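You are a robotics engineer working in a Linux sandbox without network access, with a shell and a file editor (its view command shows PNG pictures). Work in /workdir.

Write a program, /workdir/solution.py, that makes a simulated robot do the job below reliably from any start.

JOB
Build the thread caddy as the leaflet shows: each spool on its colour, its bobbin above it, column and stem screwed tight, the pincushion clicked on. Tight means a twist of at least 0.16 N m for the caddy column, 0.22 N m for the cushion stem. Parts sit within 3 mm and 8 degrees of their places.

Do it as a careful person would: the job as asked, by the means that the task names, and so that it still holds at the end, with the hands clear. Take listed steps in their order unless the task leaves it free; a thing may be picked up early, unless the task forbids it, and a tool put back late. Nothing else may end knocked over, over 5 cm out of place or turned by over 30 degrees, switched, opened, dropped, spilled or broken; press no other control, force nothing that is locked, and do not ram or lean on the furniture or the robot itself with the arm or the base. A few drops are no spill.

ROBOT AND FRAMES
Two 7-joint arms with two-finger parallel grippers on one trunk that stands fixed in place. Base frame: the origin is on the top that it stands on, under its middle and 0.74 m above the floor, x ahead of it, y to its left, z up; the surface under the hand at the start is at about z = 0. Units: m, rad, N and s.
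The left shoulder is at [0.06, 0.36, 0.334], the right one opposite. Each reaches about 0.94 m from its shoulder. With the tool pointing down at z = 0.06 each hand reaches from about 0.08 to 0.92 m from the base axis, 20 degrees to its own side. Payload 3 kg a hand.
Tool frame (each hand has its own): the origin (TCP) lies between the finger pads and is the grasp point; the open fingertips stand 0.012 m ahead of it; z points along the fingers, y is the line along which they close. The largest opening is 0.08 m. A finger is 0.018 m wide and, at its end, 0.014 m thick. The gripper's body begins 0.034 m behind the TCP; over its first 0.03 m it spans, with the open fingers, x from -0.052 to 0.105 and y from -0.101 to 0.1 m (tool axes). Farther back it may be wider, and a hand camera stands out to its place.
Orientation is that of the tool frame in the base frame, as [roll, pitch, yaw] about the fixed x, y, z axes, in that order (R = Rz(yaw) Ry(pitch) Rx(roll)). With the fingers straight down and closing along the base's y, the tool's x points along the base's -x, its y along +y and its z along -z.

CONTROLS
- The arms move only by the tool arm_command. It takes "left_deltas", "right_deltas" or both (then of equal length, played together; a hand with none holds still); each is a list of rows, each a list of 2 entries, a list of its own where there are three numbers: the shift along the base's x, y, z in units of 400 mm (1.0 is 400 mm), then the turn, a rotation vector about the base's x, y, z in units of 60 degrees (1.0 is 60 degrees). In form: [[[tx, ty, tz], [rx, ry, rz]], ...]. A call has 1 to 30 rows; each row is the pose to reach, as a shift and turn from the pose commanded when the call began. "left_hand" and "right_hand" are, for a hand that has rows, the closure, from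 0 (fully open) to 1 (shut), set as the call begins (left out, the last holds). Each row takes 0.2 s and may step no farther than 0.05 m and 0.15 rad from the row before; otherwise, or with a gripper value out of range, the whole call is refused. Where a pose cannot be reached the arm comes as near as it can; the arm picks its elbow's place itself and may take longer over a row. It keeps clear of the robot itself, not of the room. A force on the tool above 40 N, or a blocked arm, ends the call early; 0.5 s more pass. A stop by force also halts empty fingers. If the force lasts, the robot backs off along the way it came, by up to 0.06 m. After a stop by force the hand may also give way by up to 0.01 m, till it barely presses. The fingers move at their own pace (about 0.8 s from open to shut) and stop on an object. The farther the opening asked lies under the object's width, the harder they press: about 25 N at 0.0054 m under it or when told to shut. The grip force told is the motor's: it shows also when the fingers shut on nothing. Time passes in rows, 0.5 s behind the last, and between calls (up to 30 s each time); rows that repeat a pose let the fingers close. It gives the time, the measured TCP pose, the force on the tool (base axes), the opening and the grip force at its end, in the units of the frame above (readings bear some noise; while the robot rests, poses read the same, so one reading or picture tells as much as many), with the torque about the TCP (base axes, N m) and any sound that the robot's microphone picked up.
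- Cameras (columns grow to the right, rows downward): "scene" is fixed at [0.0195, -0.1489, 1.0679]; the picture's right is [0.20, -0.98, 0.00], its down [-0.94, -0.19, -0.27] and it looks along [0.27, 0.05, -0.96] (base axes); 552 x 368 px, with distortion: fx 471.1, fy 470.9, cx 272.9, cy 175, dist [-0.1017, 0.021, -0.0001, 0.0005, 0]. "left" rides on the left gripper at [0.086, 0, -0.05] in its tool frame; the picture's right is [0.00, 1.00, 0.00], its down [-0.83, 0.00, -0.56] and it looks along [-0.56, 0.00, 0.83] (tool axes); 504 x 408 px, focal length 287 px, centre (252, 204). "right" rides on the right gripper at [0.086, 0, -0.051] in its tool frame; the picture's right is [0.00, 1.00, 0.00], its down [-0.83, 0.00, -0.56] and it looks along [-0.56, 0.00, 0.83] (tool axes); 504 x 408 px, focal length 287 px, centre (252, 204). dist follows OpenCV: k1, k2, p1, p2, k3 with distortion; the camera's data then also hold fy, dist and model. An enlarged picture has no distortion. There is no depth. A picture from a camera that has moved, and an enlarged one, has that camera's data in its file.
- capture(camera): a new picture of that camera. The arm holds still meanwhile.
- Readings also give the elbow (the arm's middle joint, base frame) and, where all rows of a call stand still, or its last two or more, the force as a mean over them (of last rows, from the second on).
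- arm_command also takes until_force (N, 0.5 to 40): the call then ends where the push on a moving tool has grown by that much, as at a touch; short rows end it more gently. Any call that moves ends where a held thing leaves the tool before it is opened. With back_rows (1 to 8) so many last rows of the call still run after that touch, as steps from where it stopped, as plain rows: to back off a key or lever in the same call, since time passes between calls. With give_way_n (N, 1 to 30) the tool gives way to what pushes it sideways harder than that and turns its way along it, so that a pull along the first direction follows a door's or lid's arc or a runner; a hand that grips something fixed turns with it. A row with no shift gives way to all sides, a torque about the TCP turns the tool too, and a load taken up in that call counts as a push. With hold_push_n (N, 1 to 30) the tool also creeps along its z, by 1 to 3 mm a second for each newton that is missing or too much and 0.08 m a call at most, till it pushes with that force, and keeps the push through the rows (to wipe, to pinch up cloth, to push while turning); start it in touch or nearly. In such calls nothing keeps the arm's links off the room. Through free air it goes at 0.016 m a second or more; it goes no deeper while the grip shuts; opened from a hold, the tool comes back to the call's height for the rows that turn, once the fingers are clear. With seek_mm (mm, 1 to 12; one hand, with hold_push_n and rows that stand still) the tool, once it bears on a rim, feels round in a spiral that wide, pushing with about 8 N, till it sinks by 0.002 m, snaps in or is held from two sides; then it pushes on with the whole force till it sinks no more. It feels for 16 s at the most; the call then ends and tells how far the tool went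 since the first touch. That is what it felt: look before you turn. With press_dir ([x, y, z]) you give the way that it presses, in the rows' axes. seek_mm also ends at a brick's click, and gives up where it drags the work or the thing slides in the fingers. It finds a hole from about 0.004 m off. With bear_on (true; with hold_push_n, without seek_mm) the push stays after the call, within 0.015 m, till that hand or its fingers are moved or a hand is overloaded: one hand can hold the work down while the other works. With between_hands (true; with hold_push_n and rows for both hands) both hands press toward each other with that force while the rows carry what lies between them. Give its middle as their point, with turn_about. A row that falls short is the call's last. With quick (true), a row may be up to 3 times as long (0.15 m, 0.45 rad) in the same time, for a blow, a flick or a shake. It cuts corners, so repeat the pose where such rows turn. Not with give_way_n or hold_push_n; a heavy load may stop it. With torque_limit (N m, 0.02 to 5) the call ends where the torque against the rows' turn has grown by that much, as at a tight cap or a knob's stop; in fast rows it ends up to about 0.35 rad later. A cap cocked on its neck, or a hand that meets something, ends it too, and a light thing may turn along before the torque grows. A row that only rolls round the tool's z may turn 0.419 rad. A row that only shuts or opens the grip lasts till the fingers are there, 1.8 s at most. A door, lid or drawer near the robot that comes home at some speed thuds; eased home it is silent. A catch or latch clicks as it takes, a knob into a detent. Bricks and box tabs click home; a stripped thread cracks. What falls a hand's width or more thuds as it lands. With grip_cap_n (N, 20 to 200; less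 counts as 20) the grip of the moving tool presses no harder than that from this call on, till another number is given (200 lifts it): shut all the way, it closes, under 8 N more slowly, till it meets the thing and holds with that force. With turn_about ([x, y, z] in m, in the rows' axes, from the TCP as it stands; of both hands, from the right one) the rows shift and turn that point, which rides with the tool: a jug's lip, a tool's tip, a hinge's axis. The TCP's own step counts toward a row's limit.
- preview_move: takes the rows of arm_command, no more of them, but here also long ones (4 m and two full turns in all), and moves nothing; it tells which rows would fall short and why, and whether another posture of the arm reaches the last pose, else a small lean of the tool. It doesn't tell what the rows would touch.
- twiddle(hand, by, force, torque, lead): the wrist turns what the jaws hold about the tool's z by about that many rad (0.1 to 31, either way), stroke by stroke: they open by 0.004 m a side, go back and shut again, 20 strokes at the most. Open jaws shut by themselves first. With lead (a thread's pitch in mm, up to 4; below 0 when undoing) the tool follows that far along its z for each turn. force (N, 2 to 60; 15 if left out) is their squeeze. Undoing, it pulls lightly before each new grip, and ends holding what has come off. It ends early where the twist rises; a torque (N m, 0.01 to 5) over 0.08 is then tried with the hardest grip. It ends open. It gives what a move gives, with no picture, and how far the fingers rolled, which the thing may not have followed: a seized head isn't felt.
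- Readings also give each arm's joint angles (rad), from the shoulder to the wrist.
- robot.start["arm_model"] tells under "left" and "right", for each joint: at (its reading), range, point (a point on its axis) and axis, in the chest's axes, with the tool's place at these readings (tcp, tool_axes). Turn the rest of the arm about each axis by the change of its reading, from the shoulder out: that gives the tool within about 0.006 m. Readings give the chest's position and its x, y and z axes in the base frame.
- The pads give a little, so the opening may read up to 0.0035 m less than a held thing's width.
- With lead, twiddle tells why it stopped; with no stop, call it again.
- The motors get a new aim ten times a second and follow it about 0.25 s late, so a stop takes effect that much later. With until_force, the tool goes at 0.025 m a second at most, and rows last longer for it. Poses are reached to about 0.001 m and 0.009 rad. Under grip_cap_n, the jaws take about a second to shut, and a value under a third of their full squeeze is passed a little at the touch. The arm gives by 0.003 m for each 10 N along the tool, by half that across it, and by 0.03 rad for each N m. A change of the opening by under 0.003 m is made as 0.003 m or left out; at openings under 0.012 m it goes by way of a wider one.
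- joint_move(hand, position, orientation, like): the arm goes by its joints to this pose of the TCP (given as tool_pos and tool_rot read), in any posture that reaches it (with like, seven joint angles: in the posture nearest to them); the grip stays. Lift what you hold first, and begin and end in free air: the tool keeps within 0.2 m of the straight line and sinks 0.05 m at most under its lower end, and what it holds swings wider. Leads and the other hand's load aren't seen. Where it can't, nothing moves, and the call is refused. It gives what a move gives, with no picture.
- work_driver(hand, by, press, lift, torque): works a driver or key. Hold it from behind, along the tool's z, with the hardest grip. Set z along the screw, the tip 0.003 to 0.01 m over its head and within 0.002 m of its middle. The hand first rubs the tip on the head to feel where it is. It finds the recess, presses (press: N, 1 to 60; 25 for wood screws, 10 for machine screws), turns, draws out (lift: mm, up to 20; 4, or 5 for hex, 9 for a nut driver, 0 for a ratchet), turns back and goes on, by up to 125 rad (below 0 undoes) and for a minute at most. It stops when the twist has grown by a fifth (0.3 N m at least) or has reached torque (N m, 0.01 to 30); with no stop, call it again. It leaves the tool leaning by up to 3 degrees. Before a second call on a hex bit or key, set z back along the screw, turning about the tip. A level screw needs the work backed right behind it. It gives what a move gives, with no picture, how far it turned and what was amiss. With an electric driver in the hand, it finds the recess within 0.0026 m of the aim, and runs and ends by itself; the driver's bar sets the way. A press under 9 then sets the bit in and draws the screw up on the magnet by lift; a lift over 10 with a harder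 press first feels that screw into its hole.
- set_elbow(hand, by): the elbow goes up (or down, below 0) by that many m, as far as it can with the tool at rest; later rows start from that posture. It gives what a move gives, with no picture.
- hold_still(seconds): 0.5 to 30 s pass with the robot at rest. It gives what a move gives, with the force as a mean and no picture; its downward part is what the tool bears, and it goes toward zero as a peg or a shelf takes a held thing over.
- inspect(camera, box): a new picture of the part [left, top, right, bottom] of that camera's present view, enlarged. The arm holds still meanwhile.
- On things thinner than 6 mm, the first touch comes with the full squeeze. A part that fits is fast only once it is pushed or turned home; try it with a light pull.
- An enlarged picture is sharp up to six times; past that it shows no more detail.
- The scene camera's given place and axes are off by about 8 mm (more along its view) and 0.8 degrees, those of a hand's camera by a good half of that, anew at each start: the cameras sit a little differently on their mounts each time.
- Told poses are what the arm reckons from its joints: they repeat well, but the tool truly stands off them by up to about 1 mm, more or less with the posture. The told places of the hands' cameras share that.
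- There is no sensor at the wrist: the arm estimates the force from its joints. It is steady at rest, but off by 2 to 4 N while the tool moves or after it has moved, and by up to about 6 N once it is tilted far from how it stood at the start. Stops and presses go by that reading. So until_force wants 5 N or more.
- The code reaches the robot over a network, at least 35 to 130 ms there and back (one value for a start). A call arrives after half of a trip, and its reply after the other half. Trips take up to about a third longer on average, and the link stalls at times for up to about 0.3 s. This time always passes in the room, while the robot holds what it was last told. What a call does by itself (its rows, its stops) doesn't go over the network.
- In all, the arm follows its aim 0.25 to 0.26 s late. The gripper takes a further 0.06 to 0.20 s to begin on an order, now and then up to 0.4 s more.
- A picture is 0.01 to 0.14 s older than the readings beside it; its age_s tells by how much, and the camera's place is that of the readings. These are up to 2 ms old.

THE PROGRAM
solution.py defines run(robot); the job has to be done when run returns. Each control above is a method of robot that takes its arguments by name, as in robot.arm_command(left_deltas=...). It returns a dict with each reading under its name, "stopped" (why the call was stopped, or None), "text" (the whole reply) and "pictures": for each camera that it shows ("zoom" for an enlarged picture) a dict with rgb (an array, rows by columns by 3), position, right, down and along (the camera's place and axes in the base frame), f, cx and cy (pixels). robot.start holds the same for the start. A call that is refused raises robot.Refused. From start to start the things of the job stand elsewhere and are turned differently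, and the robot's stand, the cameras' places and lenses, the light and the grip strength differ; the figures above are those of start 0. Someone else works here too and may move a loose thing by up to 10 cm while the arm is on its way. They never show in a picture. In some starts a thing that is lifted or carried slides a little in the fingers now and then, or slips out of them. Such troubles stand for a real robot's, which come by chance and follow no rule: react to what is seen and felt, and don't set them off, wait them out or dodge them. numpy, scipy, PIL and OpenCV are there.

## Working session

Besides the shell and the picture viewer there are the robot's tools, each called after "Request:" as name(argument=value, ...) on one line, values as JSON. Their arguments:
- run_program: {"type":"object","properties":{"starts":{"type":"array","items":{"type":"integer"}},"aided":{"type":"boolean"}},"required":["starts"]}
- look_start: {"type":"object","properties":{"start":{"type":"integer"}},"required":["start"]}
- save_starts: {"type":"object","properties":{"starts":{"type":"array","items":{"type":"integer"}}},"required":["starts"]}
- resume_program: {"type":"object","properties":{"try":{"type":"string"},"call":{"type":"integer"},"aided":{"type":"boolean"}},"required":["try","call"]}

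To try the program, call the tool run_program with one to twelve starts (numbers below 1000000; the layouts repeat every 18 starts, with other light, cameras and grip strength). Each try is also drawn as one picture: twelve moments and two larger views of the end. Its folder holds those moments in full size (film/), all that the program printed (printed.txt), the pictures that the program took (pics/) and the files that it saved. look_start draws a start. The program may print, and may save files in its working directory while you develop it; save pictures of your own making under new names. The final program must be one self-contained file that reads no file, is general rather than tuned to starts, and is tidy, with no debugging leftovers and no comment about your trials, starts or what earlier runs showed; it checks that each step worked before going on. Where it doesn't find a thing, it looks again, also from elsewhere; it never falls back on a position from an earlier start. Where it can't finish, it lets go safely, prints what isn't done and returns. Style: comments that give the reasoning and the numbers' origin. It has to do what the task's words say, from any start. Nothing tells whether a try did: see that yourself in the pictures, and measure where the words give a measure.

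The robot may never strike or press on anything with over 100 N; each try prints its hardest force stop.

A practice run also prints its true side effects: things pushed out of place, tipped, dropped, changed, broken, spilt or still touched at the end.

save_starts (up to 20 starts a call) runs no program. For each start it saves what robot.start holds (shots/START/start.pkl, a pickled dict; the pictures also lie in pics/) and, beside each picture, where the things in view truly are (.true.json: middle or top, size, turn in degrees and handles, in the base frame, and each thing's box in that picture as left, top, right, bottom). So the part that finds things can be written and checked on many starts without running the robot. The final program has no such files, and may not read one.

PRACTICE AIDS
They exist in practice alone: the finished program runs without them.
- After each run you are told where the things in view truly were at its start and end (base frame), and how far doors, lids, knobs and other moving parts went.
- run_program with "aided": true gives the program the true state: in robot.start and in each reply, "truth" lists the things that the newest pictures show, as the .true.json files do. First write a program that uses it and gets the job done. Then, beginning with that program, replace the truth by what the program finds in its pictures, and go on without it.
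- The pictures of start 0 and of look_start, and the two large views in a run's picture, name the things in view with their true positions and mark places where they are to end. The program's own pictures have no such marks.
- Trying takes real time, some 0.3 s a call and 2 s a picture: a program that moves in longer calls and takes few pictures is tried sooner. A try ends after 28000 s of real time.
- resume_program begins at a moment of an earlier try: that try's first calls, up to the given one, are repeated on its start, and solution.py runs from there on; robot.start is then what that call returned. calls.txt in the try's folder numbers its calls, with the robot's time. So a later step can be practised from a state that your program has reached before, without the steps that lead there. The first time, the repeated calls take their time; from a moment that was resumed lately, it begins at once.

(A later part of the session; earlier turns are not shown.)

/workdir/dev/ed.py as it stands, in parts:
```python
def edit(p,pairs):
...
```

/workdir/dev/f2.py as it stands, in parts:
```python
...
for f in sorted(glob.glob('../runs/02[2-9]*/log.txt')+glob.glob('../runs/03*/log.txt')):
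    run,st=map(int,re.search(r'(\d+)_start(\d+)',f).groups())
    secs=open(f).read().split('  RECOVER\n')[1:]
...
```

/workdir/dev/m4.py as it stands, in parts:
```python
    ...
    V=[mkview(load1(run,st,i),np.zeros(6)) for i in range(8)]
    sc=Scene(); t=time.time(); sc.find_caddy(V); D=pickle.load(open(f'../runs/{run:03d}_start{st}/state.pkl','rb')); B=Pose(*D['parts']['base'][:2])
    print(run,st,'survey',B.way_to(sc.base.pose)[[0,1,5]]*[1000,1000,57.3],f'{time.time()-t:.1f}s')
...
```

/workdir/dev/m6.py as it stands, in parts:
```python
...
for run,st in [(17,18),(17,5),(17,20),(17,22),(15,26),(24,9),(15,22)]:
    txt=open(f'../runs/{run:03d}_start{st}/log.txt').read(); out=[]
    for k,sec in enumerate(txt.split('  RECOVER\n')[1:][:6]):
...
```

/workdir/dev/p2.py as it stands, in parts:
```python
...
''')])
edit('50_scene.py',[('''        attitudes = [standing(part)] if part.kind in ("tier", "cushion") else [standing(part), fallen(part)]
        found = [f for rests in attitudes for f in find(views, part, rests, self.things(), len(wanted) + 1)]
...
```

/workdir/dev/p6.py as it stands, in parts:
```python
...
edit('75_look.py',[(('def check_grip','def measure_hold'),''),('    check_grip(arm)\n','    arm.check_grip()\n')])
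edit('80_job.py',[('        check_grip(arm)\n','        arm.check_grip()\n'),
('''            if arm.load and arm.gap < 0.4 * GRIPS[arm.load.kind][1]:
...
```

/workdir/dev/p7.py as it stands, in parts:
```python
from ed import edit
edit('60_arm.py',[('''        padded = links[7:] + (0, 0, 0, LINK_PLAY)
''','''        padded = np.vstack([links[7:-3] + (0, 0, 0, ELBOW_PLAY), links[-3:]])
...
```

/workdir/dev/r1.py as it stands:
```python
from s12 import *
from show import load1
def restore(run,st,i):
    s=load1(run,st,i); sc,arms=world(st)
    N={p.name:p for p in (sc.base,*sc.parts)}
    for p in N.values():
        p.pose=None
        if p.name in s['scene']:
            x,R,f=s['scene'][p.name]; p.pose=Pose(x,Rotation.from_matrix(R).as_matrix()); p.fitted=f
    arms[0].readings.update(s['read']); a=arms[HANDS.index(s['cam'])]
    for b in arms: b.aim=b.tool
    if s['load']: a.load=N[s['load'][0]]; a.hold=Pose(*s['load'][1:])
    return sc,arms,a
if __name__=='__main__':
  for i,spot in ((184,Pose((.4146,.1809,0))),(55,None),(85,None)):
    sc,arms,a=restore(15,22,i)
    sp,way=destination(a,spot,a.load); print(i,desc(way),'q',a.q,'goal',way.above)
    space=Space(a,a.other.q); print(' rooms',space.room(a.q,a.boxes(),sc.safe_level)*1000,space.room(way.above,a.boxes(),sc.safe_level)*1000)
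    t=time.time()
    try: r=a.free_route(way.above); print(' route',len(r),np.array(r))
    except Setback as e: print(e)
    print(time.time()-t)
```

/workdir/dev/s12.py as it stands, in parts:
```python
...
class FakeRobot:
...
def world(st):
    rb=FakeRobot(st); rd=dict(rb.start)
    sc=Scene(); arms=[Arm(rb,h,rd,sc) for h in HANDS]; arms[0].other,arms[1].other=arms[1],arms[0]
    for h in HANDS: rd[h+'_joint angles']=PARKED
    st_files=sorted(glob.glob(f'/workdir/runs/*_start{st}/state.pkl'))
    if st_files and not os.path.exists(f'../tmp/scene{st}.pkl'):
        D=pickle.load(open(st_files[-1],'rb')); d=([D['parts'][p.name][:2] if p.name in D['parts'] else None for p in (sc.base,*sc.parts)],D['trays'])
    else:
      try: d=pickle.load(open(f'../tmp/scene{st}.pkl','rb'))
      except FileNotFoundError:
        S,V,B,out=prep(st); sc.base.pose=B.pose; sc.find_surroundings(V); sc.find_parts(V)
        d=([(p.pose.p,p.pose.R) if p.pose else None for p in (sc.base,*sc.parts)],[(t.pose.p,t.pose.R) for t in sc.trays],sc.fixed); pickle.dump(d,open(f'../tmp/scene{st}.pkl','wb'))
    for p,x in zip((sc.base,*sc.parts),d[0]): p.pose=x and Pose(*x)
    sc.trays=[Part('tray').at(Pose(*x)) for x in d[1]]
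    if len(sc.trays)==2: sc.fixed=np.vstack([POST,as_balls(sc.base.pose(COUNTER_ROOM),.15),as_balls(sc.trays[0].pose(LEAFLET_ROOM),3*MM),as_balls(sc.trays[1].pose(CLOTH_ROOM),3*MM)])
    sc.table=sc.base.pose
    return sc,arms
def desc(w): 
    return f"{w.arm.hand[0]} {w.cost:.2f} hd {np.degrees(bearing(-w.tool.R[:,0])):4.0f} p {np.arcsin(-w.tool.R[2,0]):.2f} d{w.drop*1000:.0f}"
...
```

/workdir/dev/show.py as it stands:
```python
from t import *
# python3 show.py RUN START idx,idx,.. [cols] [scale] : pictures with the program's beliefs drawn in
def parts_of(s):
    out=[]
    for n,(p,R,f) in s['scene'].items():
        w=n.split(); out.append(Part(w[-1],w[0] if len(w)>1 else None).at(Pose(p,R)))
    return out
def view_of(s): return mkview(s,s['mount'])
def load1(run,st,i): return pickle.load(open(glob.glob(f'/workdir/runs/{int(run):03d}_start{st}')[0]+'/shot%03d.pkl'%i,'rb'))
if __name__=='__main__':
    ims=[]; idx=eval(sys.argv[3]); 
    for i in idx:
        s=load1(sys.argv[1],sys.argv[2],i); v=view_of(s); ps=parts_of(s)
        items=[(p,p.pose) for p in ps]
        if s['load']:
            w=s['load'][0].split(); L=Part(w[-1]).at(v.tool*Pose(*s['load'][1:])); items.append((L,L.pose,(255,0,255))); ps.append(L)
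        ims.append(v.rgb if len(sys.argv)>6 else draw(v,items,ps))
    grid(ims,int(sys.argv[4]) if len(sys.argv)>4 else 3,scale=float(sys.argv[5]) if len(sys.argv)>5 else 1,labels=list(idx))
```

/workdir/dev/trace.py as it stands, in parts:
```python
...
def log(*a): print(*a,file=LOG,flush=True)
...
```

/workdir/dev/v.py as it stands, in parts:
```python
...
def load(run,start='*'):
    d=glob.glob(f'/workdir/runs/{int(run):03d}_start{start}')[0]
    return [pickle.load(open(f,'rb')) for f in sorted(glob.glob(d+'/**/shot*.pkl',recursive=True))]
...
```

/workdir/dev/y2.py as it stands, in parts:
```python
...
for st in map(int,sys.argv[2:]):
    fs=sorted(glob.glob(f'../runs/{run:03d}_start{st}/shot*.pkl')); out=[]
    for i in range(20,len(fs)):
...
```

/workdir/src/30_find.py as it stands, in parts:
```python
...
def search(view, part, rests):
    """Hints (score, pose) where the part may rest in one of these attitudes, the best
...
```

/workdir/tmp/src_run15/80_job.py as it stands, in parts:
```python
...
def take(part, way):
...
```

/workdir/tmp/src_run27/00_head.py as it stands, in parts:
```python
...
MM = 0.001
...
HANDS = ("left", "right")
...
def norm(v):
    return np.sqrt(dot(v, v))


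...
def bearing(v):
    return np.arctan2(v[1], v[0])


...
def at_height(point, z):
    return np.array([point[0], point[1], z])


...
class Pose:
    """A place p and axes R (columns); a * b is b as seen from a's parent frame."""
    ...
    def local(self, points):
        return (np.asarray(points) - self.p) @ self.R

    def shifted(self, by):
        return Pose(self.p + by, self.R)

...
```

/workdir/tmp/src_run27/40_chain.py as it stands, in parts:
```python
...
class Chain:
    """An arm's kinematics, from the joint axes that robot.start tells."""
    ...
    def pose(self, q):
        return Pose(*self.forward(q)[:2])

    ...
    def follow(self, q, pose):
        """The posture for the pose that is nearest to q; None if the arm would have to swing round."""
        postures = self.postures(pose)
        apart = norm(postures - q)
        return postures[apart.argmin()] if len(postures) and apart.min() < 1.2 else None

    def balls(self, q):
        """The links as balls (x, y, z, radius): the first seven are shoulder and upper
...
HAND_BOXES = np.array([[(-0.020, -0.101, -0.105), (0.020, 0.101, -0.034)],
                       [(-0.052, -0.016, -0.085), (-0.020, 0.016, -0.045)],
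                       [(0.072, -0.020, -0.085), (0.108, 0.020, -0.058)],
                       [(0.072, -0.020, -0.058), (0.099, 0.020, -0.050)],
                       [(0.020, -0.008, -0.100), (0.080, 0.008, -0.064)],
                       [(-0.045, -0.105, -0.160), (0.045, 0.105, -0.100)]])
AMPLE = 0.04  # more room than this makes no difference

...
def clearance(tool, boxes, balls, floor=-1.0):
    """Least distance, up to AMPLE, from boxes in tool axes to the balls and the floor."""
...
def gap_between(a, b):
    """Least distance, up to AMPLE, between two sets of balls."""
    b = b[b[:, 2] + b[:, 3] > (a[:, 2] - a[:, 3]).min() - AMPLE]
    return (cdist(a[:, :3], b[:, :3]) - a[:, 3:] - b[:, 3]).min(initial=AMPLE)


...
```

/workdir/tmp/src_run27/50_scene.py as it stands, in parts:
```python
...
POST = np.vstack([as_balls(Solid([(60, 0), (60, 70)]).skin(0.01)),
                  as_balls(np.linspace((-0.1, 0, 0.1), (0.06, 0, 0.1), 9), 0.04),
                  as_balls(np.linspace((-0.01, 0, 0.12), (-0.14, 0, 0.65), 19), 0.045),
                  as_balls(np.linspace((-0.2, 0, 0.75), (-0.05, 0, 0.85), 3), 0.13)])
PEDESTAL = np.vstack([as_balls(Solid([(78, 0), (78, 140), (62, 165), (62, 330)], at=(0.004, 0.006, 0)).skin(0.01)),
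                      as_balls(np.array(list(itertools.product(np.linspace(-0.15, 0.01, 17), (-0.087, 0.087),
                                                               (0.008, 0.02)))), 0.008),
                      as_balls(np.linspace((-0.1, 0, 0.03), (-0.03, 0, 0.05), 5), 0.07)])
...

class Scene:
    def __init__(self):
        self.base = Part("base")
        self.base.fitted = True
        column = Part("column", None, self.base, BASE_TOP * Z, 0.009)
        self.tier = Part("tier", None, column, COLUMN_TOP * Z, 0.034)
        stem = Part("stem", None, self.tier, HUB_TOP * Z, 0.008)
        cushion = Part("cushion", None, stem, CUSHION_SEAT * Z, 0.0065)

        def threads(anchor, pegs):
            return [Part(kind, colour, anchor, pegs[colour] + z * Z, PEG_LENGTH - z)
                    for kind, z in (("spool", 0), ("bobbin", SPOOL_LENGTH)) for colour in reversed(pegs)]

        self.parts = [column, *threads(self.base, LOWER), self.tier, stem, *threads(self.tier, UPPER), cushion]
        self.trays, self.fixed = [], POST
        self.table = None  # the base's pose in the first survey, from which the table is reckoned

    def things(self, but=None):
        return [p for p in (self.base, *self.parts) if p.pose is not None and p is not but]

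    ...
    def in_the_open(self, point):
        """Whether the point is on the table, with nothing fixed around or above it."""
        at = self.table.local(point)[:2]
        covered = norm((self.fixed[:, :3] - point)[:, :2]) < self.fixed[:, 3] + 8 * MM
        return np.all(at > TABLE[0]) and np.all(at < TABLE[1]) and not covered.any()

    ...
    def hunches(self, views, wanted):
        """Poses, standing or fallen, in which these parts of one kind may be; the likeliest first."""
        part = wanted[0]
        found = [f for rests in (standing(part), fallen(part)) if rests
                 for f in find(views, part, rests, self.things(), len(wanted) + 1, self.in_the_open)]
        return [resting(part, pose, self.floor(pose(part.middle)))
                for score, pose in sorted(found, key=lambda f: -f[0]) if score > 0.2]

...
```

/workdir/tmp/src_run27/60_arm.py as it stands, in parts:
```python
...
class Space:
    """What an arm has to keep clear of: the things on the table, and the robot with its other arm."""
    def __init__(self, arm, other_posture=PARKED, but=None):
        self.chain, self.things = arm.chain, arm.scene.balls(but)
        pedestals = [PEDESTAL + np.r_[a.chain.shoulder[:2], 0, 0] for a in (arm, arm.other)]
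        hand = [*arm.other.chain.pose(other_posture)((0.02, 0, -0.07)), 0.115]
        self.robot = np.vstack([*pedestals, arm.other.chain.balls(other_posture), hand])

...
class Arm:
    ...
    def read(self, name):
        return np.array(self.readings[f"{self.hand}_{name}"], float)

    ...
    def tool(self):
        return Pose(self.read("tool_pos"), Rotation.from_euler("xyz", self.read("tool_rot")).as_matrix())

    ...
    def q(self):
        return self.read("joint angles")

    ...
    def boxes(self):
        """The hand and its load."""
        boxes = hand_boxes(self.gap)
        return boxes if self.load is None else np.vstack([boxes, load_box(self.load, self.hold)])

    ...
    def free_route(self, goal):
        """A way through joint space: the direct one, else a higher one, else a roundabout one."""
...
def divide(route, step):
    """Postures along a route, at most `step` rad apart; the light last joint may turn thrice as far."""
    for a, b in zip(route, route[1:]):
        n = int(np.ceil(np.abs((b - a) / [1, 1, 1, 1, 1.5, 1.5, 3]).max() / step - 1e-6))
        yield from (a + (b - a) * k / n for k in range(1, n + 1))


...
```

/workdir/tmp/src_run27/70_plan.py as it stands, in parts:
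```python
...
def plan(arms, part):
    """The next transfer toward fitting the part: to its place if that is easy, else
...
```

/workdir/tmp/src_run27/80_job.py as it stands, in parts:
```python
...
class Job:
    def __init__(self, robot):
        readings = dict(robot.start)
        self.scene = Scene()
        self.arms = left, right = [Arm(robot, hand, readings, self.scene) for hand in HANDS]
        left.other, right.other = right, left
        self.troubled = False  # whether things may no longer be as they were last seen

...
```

```bash
cd /workdir/dev; python - <<'EOF'
from ed import edit
edit('50_scene.py',[('self.things(), len(wanted) + 1, self.in_the_open)]','self.things(), len(wanted) + 3, self.in_the_open)]'),
('''class Scene:
    def __init__(self):
''','''class Scene:
    def __init__(self, start):
'''),
('''        self.trays, self.fixed = [], POST
''','''        self.trays, self.fixed = [], POST
        self.pedestals = np.vstack([PEDESTAL + np.r_[Chain(start, hand).shoulder[:2], 0, 0] for hand in HANDS])
'''),
('''        at = self.table.local(point)[:2]
        covered = norm((self.fixed[:, :3] - point)[:, :2]) < self.fixed[:, 3] + 8 * MM
''','''        at, fixed = self.table.local(point)[:2], np.vstack([self.fixed, self.pedestals])
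        covered = norm((fixed[:, :3] - point)[:, :2]) < fixed[:, 3] + 8 * MM
''')])
edit('60_arm.py',[('''        pedestals = [PEDESTAL + np.r_[a.chain.shoulder[:2], 0, 0] for a in (arm, arm.other)]
''',''),('np.vstack([*pedestals, arm','np.vstack([arm.scene.pedestals, arm')])
edit('80_job.py',[('self.scene = Scene()','self.scene = Scene(robot.start)')])
EOF
sed -i 's/sc=Scene();/sc=Scene(rb.start);/' s12.py
OMP_NUM_THREADS=1 timeout 570 python f2.py | grep -v never;  OMP_NUM_THREADS=1 python show.py 23 22 "[22,23,24,25,26,27]" 3 1
```

```text
22 22 0 tier lean 0 [ 0.33 -0.04] | S0 S494 6s
22 22 30 column lean 90 [0.44 0.53] | L81 L34 13s
22 22 47 column lean 90 [0.44 0.53] | L34 14s
23 22 6 red spool lean 90 [0.58 0.12] | L3 S331 S353 8s
23 22 22 column lean 90 [0.44 0.53] |  14s
23 22 56 green spool lean 90 [0.55 0.15] | L1 S314 L337 L389 7s
24 15 32 green spool lean 0 [0.44 0.33] | S2 S76 L338 S97 8s
27 36 33 green spool lean 0 [0.29 0.03] | S1 L82 L99 S370 7s
27 40 123 pink spool lean 90 [ 0.56 -0.03] | L5 L547 S18 7s
27 40 160 pink spool lean 90 [ 0.56 -0.03] | L558 L4 S522 7s
27 40 196 pink spool lean 90 [ 0.56 -0.03] | L550 L5 7s
27 40 249 blue spool lean 90 [0.26 0.61] | L2 L165 S346 L41 7s
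27 42 18 column lean 0 [0.39 0.47] | S1 L633 L651 L601 L60 13s
27 42 123 tier lean 0 [ 0.29 -0.15] | S67 6s
27 42 165 purple spool lean 0 [0.45 0.04] | S0 7s
27 43 72 green bobbin lean 0 [0.27 0.04] | S1 L168 L133 L472 L186 S390 6s
27 45 100 tier lean 0 [ 0.38 -0.24] | S0 6s
27 53 31 green spool lean 0 [0.37 0.25] | S1 S440 L84 S91 L97 L58 L12 S77 8s
```

View /workdir/tmp/a.png

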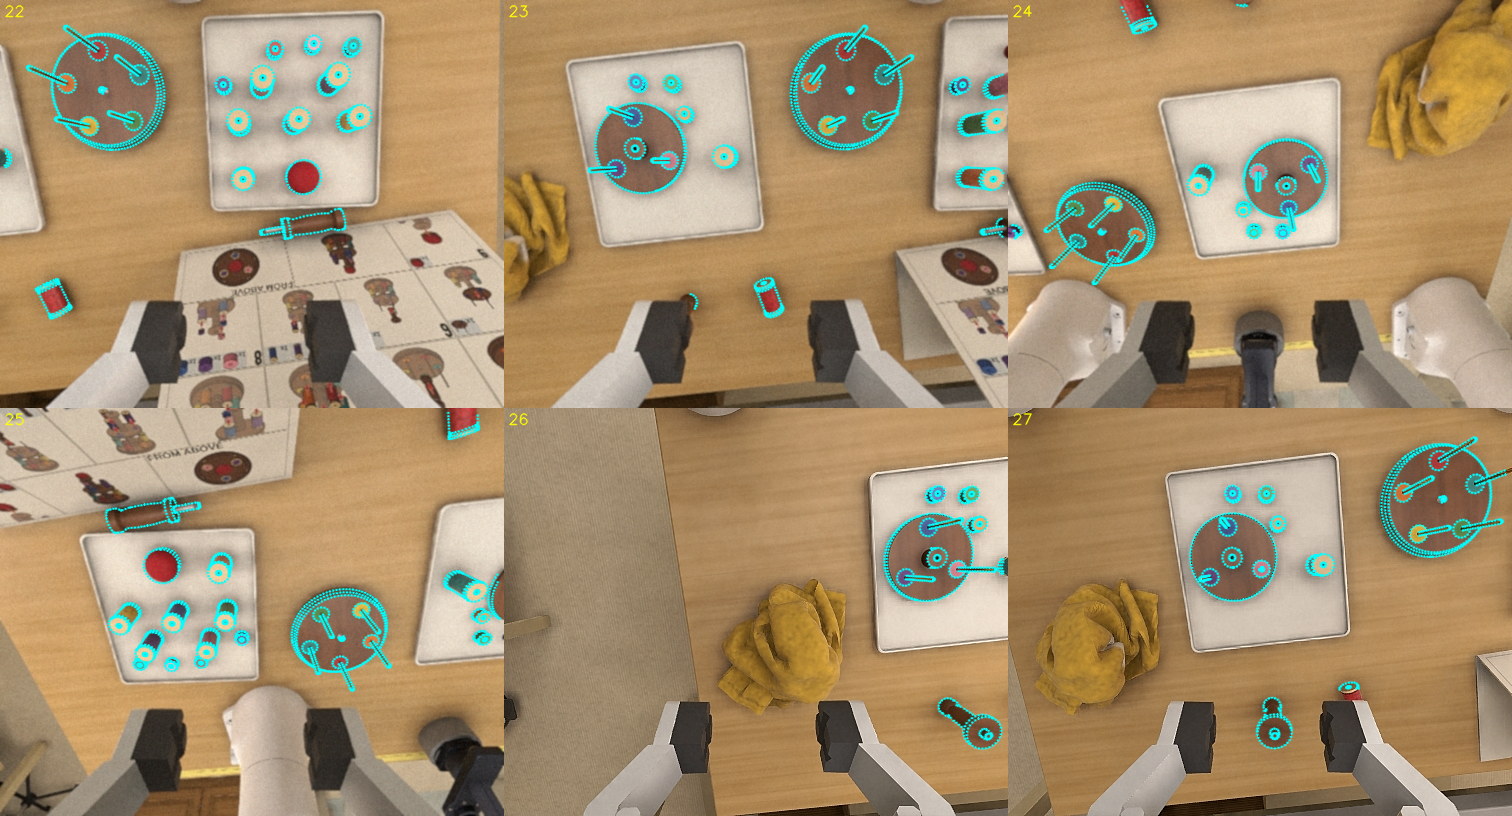

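```bash
cd /workdir/dev; cat > f4.py <<'EOF'
from f2 import *
for run,st,idx,first,kind,T,lean in cases:
    if run<24: continue
    D=pickle.load(open(f'../runs/{run:03d}_start{st}/state.pkl','rb')); trays=[Pose(*x) for x in D['trays']]
    s=load1(run,st,first); name=[n for n in D['parts'] if n not in s['scene']][0]
    k=idx[0]
    while k>0:
        k-=1; q=load1(run,st,k)
        if name in q['scene']: was=q['scene'][name][0]; break
    tr=min(trays,key=lambda t:norm(t.p-was))
    txt=open(f'../runs/{run:03d}_start{st}/log.txt').read(); i=txt.index(f'shot {idx[0]} '); why=re.findall('SETBACK.*',txt[:i])[-1]
    print(run,st,name,lean,'tray',trays.index(tr),tr.local(was)[:2]*1000,'->',tr.local(T)[:2]*1000,'slip' if 'left the' in why else 'moved')
EOF
OMP_NUM_THREADS=1 timeout 570 python f4.py | grep -v never
```

```text
24 15 green spool 0 tray 0 [  9.55 -77.76] -> [ 35.57 -62.45] moved
27 36 green spool 0 tray 0 [  9.63 -78.59] -> [  8.7  -78.68] slip
27 40 pink spool 90 tray 1 [198.15  -9.23] -> [223.28 -51.  ] slip
27 40 pink spool 90 tray 0 [ -12.45 -217.91] -> [ 271.4  -540.94] moved
27 40 pink spool 90 tray 0 [ -13.6  -217.44] -> [ 271.4  -540.94] moved
27 40 blue spool 90 tray 0 [13.23  1.4 ] -> [-14.08  97.82] slip
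27 42 column 0 tray 0 [87.95 79.7 ] -> [86.11 79.97] slip
27 42 tier 0 tray 1 [ 50.28 -40.63] -> [ -9.46 -16.35] slip
27 42 purple spool 0 tray 1 [150.12 169.11] -> [150.   170.86] slip
27 43 green bobbin 0 tray 1 [-108.23   85.09] -> [-44.18  38.77] moved
27 45 tier 0 tray 1 [ 49.7  -40.37] -> [-9.11  1.82] moved
27 53 green spool 0 tray 0 [ 11.3  -78.67] -> [ 34.11 -35.9 ] moved
```

```bash
cd /workdir/dev; cat > f5.py <<'EOF'
from r1 import *
sc,arms,a=restore(27,36,158)
N={p.name:p for p in sc.parts}
for p in sc.parts:
    if p.name=='purple bobbin': p.pose=p.home; p.fitted=True
q=a.chain.follow(a.q,a.chain.pose(a.q).shifted(.024*Z)); a.readings['left_joint angles']=q
T=plan(arms,N['blue bobbin']); print(desc(T.take),q,T.take.above, a.other.q)
r=a.free_route(T.take.above); print(np.array(r))
sp=Space(a,a.other.q); h=list(divide(r,.8))[0]
ob=a.other.chain.balls(a.other.q)
for i,x in enumerate(divide([q,h],.025)):
    t=a.chain.pose(x)
    if i>14: print(i+1,t.p*1000,'hd %.0f'%np.degrees(bearing(-t.R[:,0])),'ped %.0f other %.0f'%(clearance(t,a.boxes(),sc.pedestals)*1000,clearance(t,a.boxes(),ob)*1000),[int(clearance(t,b[None],ob)*1000) for b in HAND_BOXES],'links %.0f %.0f'%(gap_between(a.chain.balls(x)[7:],sc.pedestals)*1000,gap_between(a.chain.balls(x)[7:],ob)*1000))
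print('--- descents')
for st,i,z,ok in ((45,74,.040,0),(45,75,.04,0),(45,76,.1,0),(45,78,.021,1),(38,71,.04,0),(38,73,.019,1),(42,104,.105,0),(42,109,.105,0)):
    sc,arms,a=restore(27,st,i); ob=a.other.chain.balls(a.other.q)
    for zz in (a.tool.p[2],.105,.085,.065,.02):
        t=Pose(at_height(a.tool.p,zz),a.tool.R); x=a.chain.follow(a.q,t)
        print(st,i,ok,t.p*1000,'ped',[int(clearance(t,b[None],sc.pedestals)*1000) for b in a.boxes()],'other',[int(clearance(t,b[None],ob)*1000) for b in HAND_BOXES],'links %.0f %.0f'%(gap_between(a.chain.balls(x)[7:],sc.pedestals)*1000,gap_between(a.chain.balls(x)[7:],ob)*1000))
EOF
sed -i 's/^AMPLE = 0.04/AMPLE = 0.04/' ../src/40_chain.py; OMP_NUM_THREADS=1 timeout 570 python f5.py
```

```text
l 1.35 hd  160 p -0.50 d0 [1.1  0.4  0.09 1.7  0.02 1.3  0.21] [ 1.45  1.05 -0.18  1.19 -0.43  0.69 -1.81] [ 0.64 -0.21 -1.52  1.   -0.21  2.1  -0.79]
[[ 1.1   0.4   0.09  1.7   0.02  1.3   0.21]
 [ 1.45  1.05 -0.18  1.19 -0.43  0.69 -1.81]]
16 [ 322.97 -331.14  148.47] hd -136 ped 40 other 40 [40, 40, 40, 40, 40, 40] links 40 40
17 [ 322.45 -338.94  142.31] hd -141 ped 40 other 40 [40, 40, 40, 40, 40, 40] links 40 40
18 [ 321.51 -346.68  136.18] hd -147 ped 40 other 40 [40, 40, 40, 40, 40, 40] links 40 40
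19 [ 320.13 -354.35  130.08] hd -152 ped 40 other 40 [40, 40, 40, 40, 40, 40] links 40 40
20 [ 318.31 -361.95  124.01] hd -158 ped 40 other 40 [40, 40, 40, 40, 40, 40] links 40 40
21 [ 316.02 -369.47  117.96] hd -163 ped 40 other 40 [40, 40, 40, 40, 40, 40] links 40 40
22 [ 313.26 -376.9   111.94] hd -169 ped 40 other 40 [40, 40, 40, 40, 40, 40] links 40 40
23 [ 310.02 -384.23  105.92] hd -175 ped 40 other 40 [40, 40, 40, 40, 40, 40] links 40 35
24 [ 306.29 -391.44   99.91] hd 179 ped 40 other 40 [40, 40, 40, 40, 40, 40] links 40 30
25 [ 302.06 -398.53   93.91] hd 173 ped 40 other 40 [40, 40, 40, 40, 40, 40] links 40 26
26 [ 297.32 -405.48   87.89] hd 167 ped 40 other 40 [40, 40, 40, 40, 40, 40] links 35 22
27 [ 292.06 -412.26   81.85] hd 160 ped 40 other 40 [40, 40, 40, 40, 40, 40] links 27 19
--- descents
45 74 0 [ 179.2 -350.6  137.5] ped [40, 34, 40, 40, 40, 40, 22, 26, 32, 39] other [40, 40, 40, 40, 40, 40] links 40 40
45 74 0 [ 179.2 -350.6  105. ] ped [39, 32, 40, 40, 40, 40, 22, 27, 31, 38] other [40, 40, 40, 40, 40, 40] links 40 40
45 74 0 [ 179.2 -350.6   85. ] ped [38, 21, 40, 40, 40, 40, 22, 27, 31, 38] other [40, 40, 40, 40, 40, 40] links 40 40
45 74 0 [ 179.2 -350.6   65. ] ped [38, 18, 40, 40, 40, 40, 22, 27, 31, 38] other [40, 40, 40, 40, 40, 40] links 40 40
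45 74 0 [ 179.2 -350.6   20. ] ped [39, 18, 40, 40, 40, 40, 22, 27, 31, 38] other [40, 40, 40, 40, 40, 40] links 40 40
45 75 0 [ 182.3 -350.1  138.3] ped [40, 34, 40, 40, 40, 40, 25, 30, 35, 40] other [40, 40, 40, 40, 40, 40] links 40 40
45 75 0 [ 182.3 -350.1  105. ] ped [40, 32, 40, 40, 40, 40, 25, 30, 34, 40] other [40, 40, 40, 40, 40, 40] links 40 40
45 75 0 [ 182.3 -350.1   85. ] ped [40, 21, 40, 40, 40, 40, 25, 30, 33, 40] other [40, 40, 40, 40, 40, 40] links 40 40
45 75 0 [ 182.3 -350.1   65. ] ped [40, 19, 40, 40, 40, 40, 25, 30, 33, 40] other [40, 40, 40, 40, 40, 40] links 40 40
45 75 0 [ 182.3 -350.1   20. ] ped [40, 19, 40, 40, 40, 40, 25, 30, 33, 40] other [40, 40, 40, 40, 40, 40] links 40 40
45 76 0 [ 185.6 -351.   138. ] ped [40, 34, 40, 40, 40, 40, 35, 27, 40, 36] other [40, 40, 40, 40, 40, 40] links 40 40
45 76 0 [ 185.6 -351.   105. ] ped [40, 31, 40, 40, 40, 40, 35, 27, 40, 35] other [40, 40, 40, 40, 40, 40] links 40 40
45 76 0 [ 185.6 -351.    85. ] ped [40, 20, 40, 40, 40, 40, 35, 27, 40, 35] other [40, 40, 40, 40, 40, 40] links 40 40
45 76 0 [ 185.6 -351.    65. ] ped [40, 17, 40, 40, 40, 40, 35, 27, 40, 35] other [40, 40, 40, 40, 40, 40] links 40 40
45 76 0 [ 185.6 -351.    20. ] ped [40, 17, 40, 40, 40, 40, 35, 28, 40, 35] other [40, 40, 40, 40, 40, 40] links 40 40
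45 78 1 [ 182.1 -350.8   37.6] ped [40, 40, 27, 20, 40, 40, 25, 27, 40, 40] other [40, 40, 40, 40, 40, 40] links 40 40
45 78 1 [ 182.1 -350.8  105. ] ped [40, 40, 36, 35, 40, 40, 25, 27, 40, 40] other [40, 40, 40, 40, 40, 40] links 40 40
45 78 1 [ 182.1 -350.8   85. ] ped [40, 40, 36, 35, 40, 40, 25, 27, 40, 40] other [40, 40, 40, 40, 40, 40] links 40 40
45 78 1 [ 182.1 -350.8   65. ] ped [40, 40, 36, 35, 40, 40, 25, 27, 40, 40] other [40, 40, 40, 40, 40, 40] links 40 40
45 78 1 [ 182.1 -350.8   20. ] ped [40, 40, 20, 19, 40, 40, 25, 27, 40, 40] other [40, 40, 40, 40, 40, 40] links 40 40
38 71 0 [ 183.6 -344.   137.2] ped [40, 33, 40, 40, 40, 40, 28, 31, 37, 40] other [40, 40, 40, 40, 40, 40] links 40 40
38 71 0 [ 183.6 -344.   105. ] ped [40, 30, 40, 40, 40, 40, 28, 31, 36, 40] other [40, 40, 40, 40, 40, 40] links 40 40
38 71 0 [ 183.6 -344.    85. ] ped [40, 19, 40, 40, 40, 40, 28, 31, 36, 40] other [40, 40, 40, 40, 40, 40] links 40 40
38 71 0 [ 183.6 -344.    65. ] ped [40, 17, 40, 40, 40, 40, 28, 31, 36, 40] other [40, 40, 40, 40, 40, 40] links 40 40
38 71 0 [ 183.6 -344.    20. ] ped [40, 17, 40, 40, 40, 40, 28, 31, 36, 40] other [40, 40, 40, 40, 40, 40] links 40 40
38 73 1 [ 184.9 -343.9   37.5] ped [40, 40, 30, 23, 40, 40, 31, 28, 40, 40] other [40, 40, 40, 40, 40, 40] links 40 40
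38 73 1 [ 184.9 -343.9  105. ] ped [40, 40, 40, 39, 40, 40, 31, 28, 40, 40] other [40, 40, 40, 40, 40, 40] links 40 40
38 73 1 [ 184.9 -343.9   85. ] ped [40, 40, 40, 39, 40, 40, 31, 28, 40, 40] other [40, 40, 40, 40, 40, 40] links 40 40
38 73 1 [ 184.9 -343.9   65. ] ped [40, 40, 39, 37, 40, 40, 31, 28, 40, 40] other [40, 40, 40, 40, 40, 40] links 40 40
38 73 1 [ 184.9 -343.9   20. ] ped [40, 40, 24, 23, 40, 40, 31, 28, 40, 40] other [40, 40, 40, 40, 40, 40] links 40 40
42 104 0 [213.1 344.9 119.2] ped [40, 29, 40, 40, 40, 40, 40, 40, 40, 40] other [40, 40, 40, 40, 40, 34] links 20 21
42 104 0 [213.1 344.9 105. ] ped [40, 22, 40, 40, 40, 40, 40, 40, 40, 40] other [40, 40, 40, 40, 40, 40] links 20 23
42 104 0 [213.1 344.9  85. ] ped [40, 20, 40, 40, 40, 40, 40, 40, 40, 40] other [40, 40, 40, 40, 40, 40] links 20 28
42 104 0 [213.1 344.9  65. ] ped [40, 20, 40, 40, 40, 36, 40, 40, 40, 40] other [40, 40, 40, 40, 40, 40] links 20 35
42 104 0 [213.1 344.9  20. ] ped [40, 20, 40, 40, 40, 26, 40, 40, 40, 40] other [40, 40, 40, 40, 40, 40] links 20 40
42 109 0 [212.6 345.3 118.8] ped [40, 28, 40, 40, 40, 40, 40, 40, 40, 40] other [40, 40, 40, 40, 40, 26] links 17 18
42 109 0 [212.6 345.3 105. ] ped [40, 21, 40, 40, 40, 40, 40, 40, 40, 40] other [40, 40, 40, 40, 40, 35] links 16 19
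42 109 0 [212.6 345.3  85. ] ped [40, 18, 40, 40, 40, 40, 40, 40, 40, 40] other [40, 40, 40, 40, 40, 40] links 20 27
42 109 0 [212.6 345.3  65. ] ped [40, 18, 40, 40, 40, 34, 40, 40, 40, 40] other [40, 40, 40, 40, 40, 40] links 20 34
42 109 0 [212.6 345.3  20. ] ped [40, 18, 40, 40, 40, 24, 40, 40, 40, 40] other [40, 40, 40, 40, 40, 40] links 20 40
```

```bash
cd /workdir/dev; cat > f6.py <<'EOF'
from r1 import *
import re
rows=[]
for d in sorted(glob.glob('../runs/01[5-9]*')+glob.glob('../runs/02*')):
    run,st=map(int,re.search(r'(\d+)_start(\d+)',d).groups())
    rb=FakeRobot(st); rd=dict(rb.start); sc=Scene(rb.start); arms=[Arm(rb,h,rd,sc) for h in HANDS]
    for f in sorted(glob.glob(d+'/shot*.pkl')):
        s=pickle.load(open(f,'rb')); rd.update(s['read']); k=HANDS.index(s['cam']); a=arms[k]; ob=arms[1-k].chain.balls(arms[1-k].q); t=a.tool; L=a.chain.balls(a.q)[7:]
        c=[clearance(t,b[None],np.vstack([sc.pedestals,ob]))*1000 for b in HAND_BOXES]+[gap_between(L,sc.pedestals)*1000,gap_between(L,ob)*1000]
        if min(c)<34: print(run,st,f[-7:-4],a.hand[0],t.p*1000,np.array(c).astype(int))
EOF
OMP_NUM_THREADS=1 timeout 570 python f6.py
```

```text
15 18 072 r [  98.4 -470.1  137.5] [40 40 30 29 40 40 40 40]
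15 20 069 r [251.  360.5  41.9] [40 40 40 40 40 40 29 40]
15 20 082 l [ 180.4 -344.3  137.8] [40 30 40 40 40 40 40 40]
15 20 091 l [ 180.4 -344.2  138.2] [40 40 27 27 40 40 40 40]
15 20 108 l [ 182.1 -343.5  139.6] [40 32 40 40 40 40 40 40]
15 20 117 l [ 180.5 -344.9  138. ] [40 40 28 27 40 40 40 40]
15 20 134 r [ 181.4 -344.4  139. ] [40 40 29 29 40 40 40 40]
15 20 143 l [ 181.4 -344.1  140. ] [40 31 40 40 40 40 40 40]
15 22 024 r [242.5 269.9 147. ] [40 40 40 40 40 30 40 40]
15 22 025 r [242.5 269.9 147. ] [40 40 40 40 40 30 40 40]
15 22 030 r [229.7 301.3 160.9] [40 40 40 40 40 40 40 26]
15 22 031 r [220.1 318.3 161.3] [40 40 40 40 40 40 32 20]
15 22 032 r [220.1 318.3 161.3] [40 40 40 40 40 40 32 20]
15 22 034 r [295.1 436.1 159.1] [40 40 40 40 40 40 40 27]
15 22 036 r [295.6 435.9 158.9] [40 40 40 40 40 40 40 29]
15 22 139 r [189.7 268.5 159.2] [40 40 40 40 40 40 40 21]
15 22 140 r [189.7 268.5 159.2] [40 40 40 40 40 40 40 21]
15 22 149 r [231.2 306.1 130.3] [40 40 40 40 40 40 34 28]
15 22 150 r [231.4 305.9 129.5] [40 40 40 40 40 40 34 28]
15 22 151 r [231.4 305.9 129.5] [40 40 40 40 40 40 34 28]
15 22 152 r [231.1 305.7 116.1] [40 40 40 40 40 40 33 27]
15 22 179 r [242.7 467.8  78.6] [32 40 40 40 40 40 40 36]
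15 22 180 r [241.9 466.6 168.2] [40 40 40 40 40 40 40 33]
15 22 183 l [193.9 484.7  39.3] [40 40 29 32 40 40 39 40]
15 22 214 r [242.7 274.4 246.1] [37 40 40 40 40 31 40 40]
15 22 215 r [242.7 274.4 246.1] [37 40 40 40 40 31 40 40]
15 22 221 r [261.2 315.2 257.7] [27 40 40 40 40 25 40 40]
15 22 222 r [261.2 315.2 257.7] [27 40 40 40 40 25 40 40]
15 22 223 r [261.7 314.3 257.8] [28 40 40 40 40 26 40 40]
15 22 224 r [261.7 314.3 257.8] [28 40 40 40 40 26 40 40]
15 22 225 r [261.1 314.5 257. ] [27 40 40 40 40 25 40 40]
15 22 226 r [261.1 314.5 257. ] [27 40 40 40 40 25 40 40]
15 22 227 r [262.1 314.7 256.7] [28 40 40 40 40 26 40 40]
15 22 228 r [262.1 314.7 256.7] [28 40 40 40 40 26 40 40]
15 22 229 r [264.  317.  255.5] [29 40 40 40 40 27 40 40]
15 22 230 r [264.  317.  255.5] [29 40 40 40 40 27 40 40]
15 22 252 r [281.4 309.8 273.4] [40 40 40 40 40 33 40 40]
15 22 265 r [262.9 317.  258.7] [38 40 40 40 40 32 40 40]
15 22 266 r [262.9 317.  258.7] [38 40 40 40 40 32 40 40]
15 22 276 r [282.5 310.2 273.7] [40 40 40 40 40 33 40 40]
15 26 058 r [289.9 399.8 148.9] [40 40 40 40 40 27 25 19]
15 26 059 r [290.3 400.7  79.9] [40 40 40 40 40 40 21 26]
15 26 060 r [289.8 399.6 148.7] [40 40 40 40 40 28 25 19]
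15 26 062 r [243.2 433.5 132.2] [40 40 40 40 40 40 38 30]
15 26 064 r [243.  432.9 131.1] [40 40 40 40 40 40 37 29]
15 26 077 l [ 202.1 -268.9   41.7] [40 29 40 40 40 30 35 40]
15 26 111 r [285.  329.1 128.6] [40 40 40 40 40 40 33 34]
15 26 207 r [236.5 379.   81.1] [40 40 40 40 40 40 27 35]
15 26 208 r [235.9 379.5  41.3] [40 40 40 40 40 40 26 40]
15 26 209 r [237.  379.4  80.8] [40 40 40 40 40 40 27 36]
17 18 065 l [ 233.9 -371.3  119.8] [40 40 40 40 40 40 40 30]
17 18 067 l [ 234.6 -371.4  119.1] [40 40 40 40 40 40 40 32]
17 18 073 r [ 103.2 -476.    38.5] [40 40 37 31 40 40 40 40]
17 20 059 r [248.2 359.8 131.5] [40 40 40 40 40 40 32 29]
17 20 060 r [249.7 360.6  41. ] [40 40 40 40 40 40 26 40]
17 20 061 r [250.  360.3 130.6] [40 40 40 40 40 40 33 30]
17 20 074 l [ 184.5 -345.5   38.1] [40 40 30 23 40 40 40 40]
17 22 031 r [231.1 299.7 160.6] [40 40 40 40 40 40 40 31]
17 22 032 r [221.5 317.3 161.1] [40 40 40 40 40 40 33 20]
17 22 033 r [221.5 317.3 161.1] [40 40 40 40 40 40 33 20]
17 22 035 r [295.4 435.6 159.7] [40 40 40 40 40 40 40 30]
17 22 037 r [296.3 435.6 158.4] [40 40 40 40 40 40 40 30]
17 22 070 r [189.3 262.9 159.9] [40 40 40 40 40 40 40 27]
17 22 071 r [189.3 262.9 159.9] [40 40 40 40 40 40 40 27]
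17 22 072 r [164.2 265.5 143. ] [40 25 40 40 40 21 31 18]
17 22 109 r [242.2 467.6 168.8] [40 40 40 40 40 26 31 11]
17 22 110 r [243.5 467.2  79.4] [30 40 40 40 40 40 28 30]
17 22 111 r [242.9 466.7 168.9] [40 40 40 40 40 27 37 24]
17 22 114 l [193.  485.2  39.7] [40 40 28 32 40 40 39 40]
17 22 142 r [259.9 310.  259.5] [27 40 40 40 40 25 40 40]
17 22 143 r [259.9 310.  259.5] [27 40 40 40 40 25 40 40]
17 22 144 r [264.7 308.1 259. ] [32 40 40 40 40 30 40 40]
17 22 145 r [264.7 308.1 259. ] [32 40 40 40 40 30 40 40]
17 22 181 r [208.4 256.1 247. ] [40 40 30 36 40 25 40 40]
17 22 182 r [208.  256.5 227.3] [40 40 31 35 40 24 40 40]
17 22 183 r [208.  256.5 227.3] [40 40 31 35 40 24 40 40]
17 22 184 r [208.6 256.3 224.4] [40 40 31 36 40 24 40 40]
17 5 058 r [260.1 375.5 131.4] [40 40 40 40 40 29 17 10]
17 5 059 r [259.8 375.3 128.7] [40 40 40 40 40 40 23 27]
17 5 060 r [259.6 375.6  40.2] [40 40 40 40 40 40 23 40]
17 5 061 r [259.9 374.5 128.9] [40 40 40 40 40 40 24 27]
23 22 051 r [189.4 263.6 159.7] [40 40 40 40 40 40 40 27]
23 22 052 r [189.4 263.6 159.7] [40 40 40 40 40 40 40 27]
23 22 053 r [219.5 281.2 135.4] [40 40 40 40 40 40 40 28]
23 22 055 r [295.8 436.5  79.4] [40 40 40 40 40 40 38 32]
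24 12 058 r [292.6 437.  130.9] [40 40 40 40 40 34 30 30]
24 12 059 r [291.6 436.8  40.8] [40 40 40 40 40 40 29 40]
24 12 060 r [291.6 437.1 131.6] [40 40 40 40 40 33 29 28]
24 13 058 r [248.6 344.7 118.4] [40 40 40 40 40 40 20 23]
24 13 059 r [249.8 344.3  40.5] [40 40 40 40 40 40 23 40]
24 13 060 r [250.1 343.6 118.4] [40 40 40 40 40 40 22 25]
24 13 072 l [ 219.3 -356.6  124.3] [40 37 40 40 40 30 40 26]
24 13 073 l [ 218.5 -355.5   40.8] [40 24 40 40 40 31 29 40]
24 13 074 l [ 218.7 -355.3  123.3] [40 36 40 40 40 30 40 27]
24 13 114 r [297.2 310.8 129. ] [40 40 40 40 40 40 33 37]
24 13 116 r [298.1 311.3 128.4] [40 40 40 40 40 40 33 37]
24 15 100 r [294.8 396.1 124.2] [40 40 40 40 40 40 29 26]
24 15 101 r [293.9 398.   40.5] [40 40 40 40 40 40 28 40]
24 15 102 r [294.4 397.3 122.2] [40 40 40 40 40 40 28 24]
24 9 058 r [236.5 352.5 129.6] [40 40 40 40 40 40 32 34]
24 9 060 r [235.8 350.7 128.9] [40 40 40 40 40 40 31 34]
25 22 055 r [242.  269.8 246.7] [38 40 40 40 40 31 40 40]
25 22 056 r [242.  269.8 246.7] [38 40 40 40 40 31 40 40]
27 36 079 l [ 234.6 -370.7  118.9] [40 40 40 40 40 40 40 32]
27 36 087 r [ 102.4 -472.7   37.9] [40 40 33 27 40 40 40 40]
27 38 057 r [247.7 361.8 130.4] [40 40 40 40 40 40 34 32]
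27 38 058 r [248.4 361.6  41.1] [40 40 40 40 40 40 28 40]
27 38 071 l [ 183.6 -344.   137.2] [40 33 40 40 40 40 40 40]
27 38 073 l [ 184.9 -343.9   37.5] [40 40 30 23 40 40 40 40]
27 38 119 r [308.6 327.8 128.7] [40 40 40 40 40 40 31 35]
27 38 121 r [308.2 327.5 128.6] [40 40 40 40 40 40 30 35]
27 40 027 r [229.4 299.9 160.2] [40 40 40 40 40 40 40 27]
27 40 028 r [220.  317.5 160.3] [40 40 40 40 40 40 32 19]
27 40 029 r [220.  317.5 160.3] [40 40 40 40 40 40 32 19]
27 40 030 r [195.4 280.1 159.6] [40 40 40 40 40 40 40 28]
27 40 031 r [294.7 435.5 159.3] [40 40 40 40 40 40 40 27]
27 40 033 r [296.4 436.5 158.5] [40 40 40 40 40 40 40 29]
27 40 045 r [368.6 440.3 169.7] [40 40 40 40 40 40 28 30]
27 40 046 r [370.1 440.7  79.4] [40 40 40 40 40 40 33 40]
27 40 047 r [371.  441.1 168.9] [40 40 40 40 40 40 32 32]
27 40 056 r [190.5 263.4 160.4] [40 40 40 40 40 40 40 27]
27 40 057 r [190.5 263.4 160.4] [40 40 40 40 40 40 40 27]
27 40 058 r [165.5 266.1 144.6] [40 25 40 40 40 21 32 19]
27 40 066 r [229.6 300.7 140.7] [40 40 40 40 40 40 40 33]
27 40 067 r [232.1 299.6 132.2] [40 40 40 40 40 40 31 18]
27 40 069 r [230.  300.9 131.2] [40 40 40 40 40 40 40 33]
27 40 070 r [230.  300.9 131.2] [40 40 40 40 40 40 40 33]
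27 40 079 l [  45.  -133.1  137.6] [40 40 40 40 40 18 40 40]
27 40 080 l [  46.8 -132.9   36.5] [24 40 40 40 40 19 40 40]
27 40 081 l [  46.8 -131.5  138.5] [40 40 40 40 40 19 40 40]
27 40 093 r [241.8 467.2 169.6] [40 40 40 40 40 32 36 19]
27 40 094 r [242.7 467.3  79.3] [30 40 40 40 40 40 29 30]
27 40 095 r [242.2 468.8 168.6] [40 40 40 40 40 33 38 24]
27 40 098 l [194.2 486.1  40.7] [40 40 30 33 40 40 35 40]
27 40 277 r [186.7 244.7 258.4] [40 39 40 40 40 18 40 40]
27 40 278 r [186.7 244.7 258.4] [40 39 40 40 40 18 40 40]
27 40 279 r [187.5 244.  258.6] [40 40 40 40 40 20 40 40]
27 40 297 r [207.1 244.9 248.8] [40 40 31 40 40 32 40 40]
27 40 298 r [207.6 244.7 227.8] [40 40 34 40 40 32 40 40]
27 40 299 r [207.6 244.7 227.8] [40 40 34 40 40 32 40 40]
27 40 300 r [208.2 245.6 224.5] [40 40 35 40 40 31 40 40]
27 42 091 l [ 170.5 -283.3   36.8] [35 21 40 40 40 40 40 40]
27 42 104 r [213.1 344.9 119.2] [40 29 40 40 40 34 18 19]
27 42 105 r [261.3 345.5 149.7] [40 40 40 40 40 40 21 21]
27 42 106 r [261.1 345.4  79.4] [40 40 40 40 40 40 17 28]
27 42 107 r [260.8 345.6 149.6] [40 40 40 40 40 40 20 20]
27 42 109 r [212.6 345.3 118.8] [40 28 40 40 40 26 17 19]
27 42 111 r [265.3 394.8  78.2] [40 40 40 40 40 40 39 28]
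27 42 114 r [212.2 345.7 131.2] [40 40 40 40 40 40 19 20]
27 42 115 r [212.9 345.5  40.9] [40 30 40 40 40 40 15 38]
27 42 116 r [212.9 344.8 130.5] [40 40 40 40 40 40 20 21]
27 42 189 r [171.7 154.2 232.4] [40 40 40 40 40 33 40 40]
27 42 197 r [234.  292.   73.7] [40 40 40 40 40 40 27 29]
27 42 198 r [232.6 292.7  41.1] [40 40 40 40 40 40 26 40]
27 42 199 r [233.8 291.4  73.6] [40 40 40 40 40 40 27 29]
27 43 027 r [219.1 303.5 160.9] [40 40 40 40 40 40 36 19]
27 43 028 r [228.5 321.  160.9] [40 40 40 40 40 40 28 22]
27 43 029 r [228.5 321.  160.9] [40 40 40 40 40 40 28 22]
27 43 030 r [180.2 302.1 185.4] [40 18 40 40 40 23 23 25]
27 43 031 r [277.3 431.1 159.1] [40 40 40 40 40 40 40 32]
27 43 033 r [277.7 432.1 159.1] [40 40 40 40 40 40 40 32]
27 43 056 r [178.5 267.1 160.2] [40 35 40 40 40 30 40 20]
27 43 057 r [178.5 267.1 160.2] [40 35 40 40 40 30 40 20]
27 43 066 r [220.4 303.7 129.2] [40 40 40 40 40 40 40 28]
27 43 067 r [220.4 303.7 129.3] [40 40 40 40 40 40 40 28]
27 43 068 r [220.4 303.7 129.3] [40 40 40 40 40 40 40 28]
27 43 069 r [220.5 303.1 126.5] [40 40 40 40 40 40 40 29]
27 43 091 l [ 81.9 -95.8  36.2] [40 40 40 40 40 29 40 40]
27 43 105 r [227.  466.3  79.4] [27 40 40 40 40 40 40 38]
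27 43 134 r [230.9 272.3 247. ] [27 40 40 40 40 24 40 40]
27 43 135 r [230.9 272.3 247. ] [27 40 40 40 40 24 40 40]
27 43 158 r [179.5 238.8 258.9] [40 38 40 40 40 20 40 39]
27 43 159 r [179.5 238.8 258.9] [40 38 40 40 40 20 40 39]
27 43 160 r [176.3 249.1 283.6] [40 32 40 40 40 19 40 35]
27 43 178 r [196.  250.3 247.5] [40 40 19 32 40 25 40 40]
27 43 179 r [196.  250.5 227.3] [40 40 22 32 40 24 40 40]
27 43 180 r [193.6 250.6 249.1] [36 40 23 33 40 21 40 40]
27 43 181 r [195.8 250.2 247.9] [40 40 19 32 40 25 40 40]
27 43 182 r [195.6 250.5 227.9] [40 40 21 32 40 24 40 40]
27 43 183 r [195.6 250.5 227.9] [40 40 21 32 40 24 40 40]
27 43 184 r [196.6 249.5 224.9] [40 40 23 33 40 25 40 40]
27 45 060 r [237.6 351.8 129.3] [40 40 40 40 40 40 32 34]
27 45 062 r [238.3 349.9 129.1] [40 40 40 40 40 40 33 35]
27 45 078 l [ 182.1 -350.8   37.6] [40 40 27 20 40 40 40 40]
27 46 030 r [231.9 245.1 134.5] [40 40 40 40 40 29 40 40]
27 46 091 r [299.7 427.9 159.6] [40 40 40 40 40 33 38 38]
27 46 093 r [298.9 428.7 158.7] [40 40 40 40 40 33 38 38]
27 46 143 r [201.5 194.9 232.9] [40 40 40 40 40 31 40 40]
27 53 070 r [237.1 356.4 128.7] [40 40 40 40 40 40 29 31]
27 53 071 r [238.8 355.9  41.4] [40 40 40 40 40 40 32 40]
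27 53 072 r [239.  355.8 129.2] [40 40 40 40 40 40 30 33]
```

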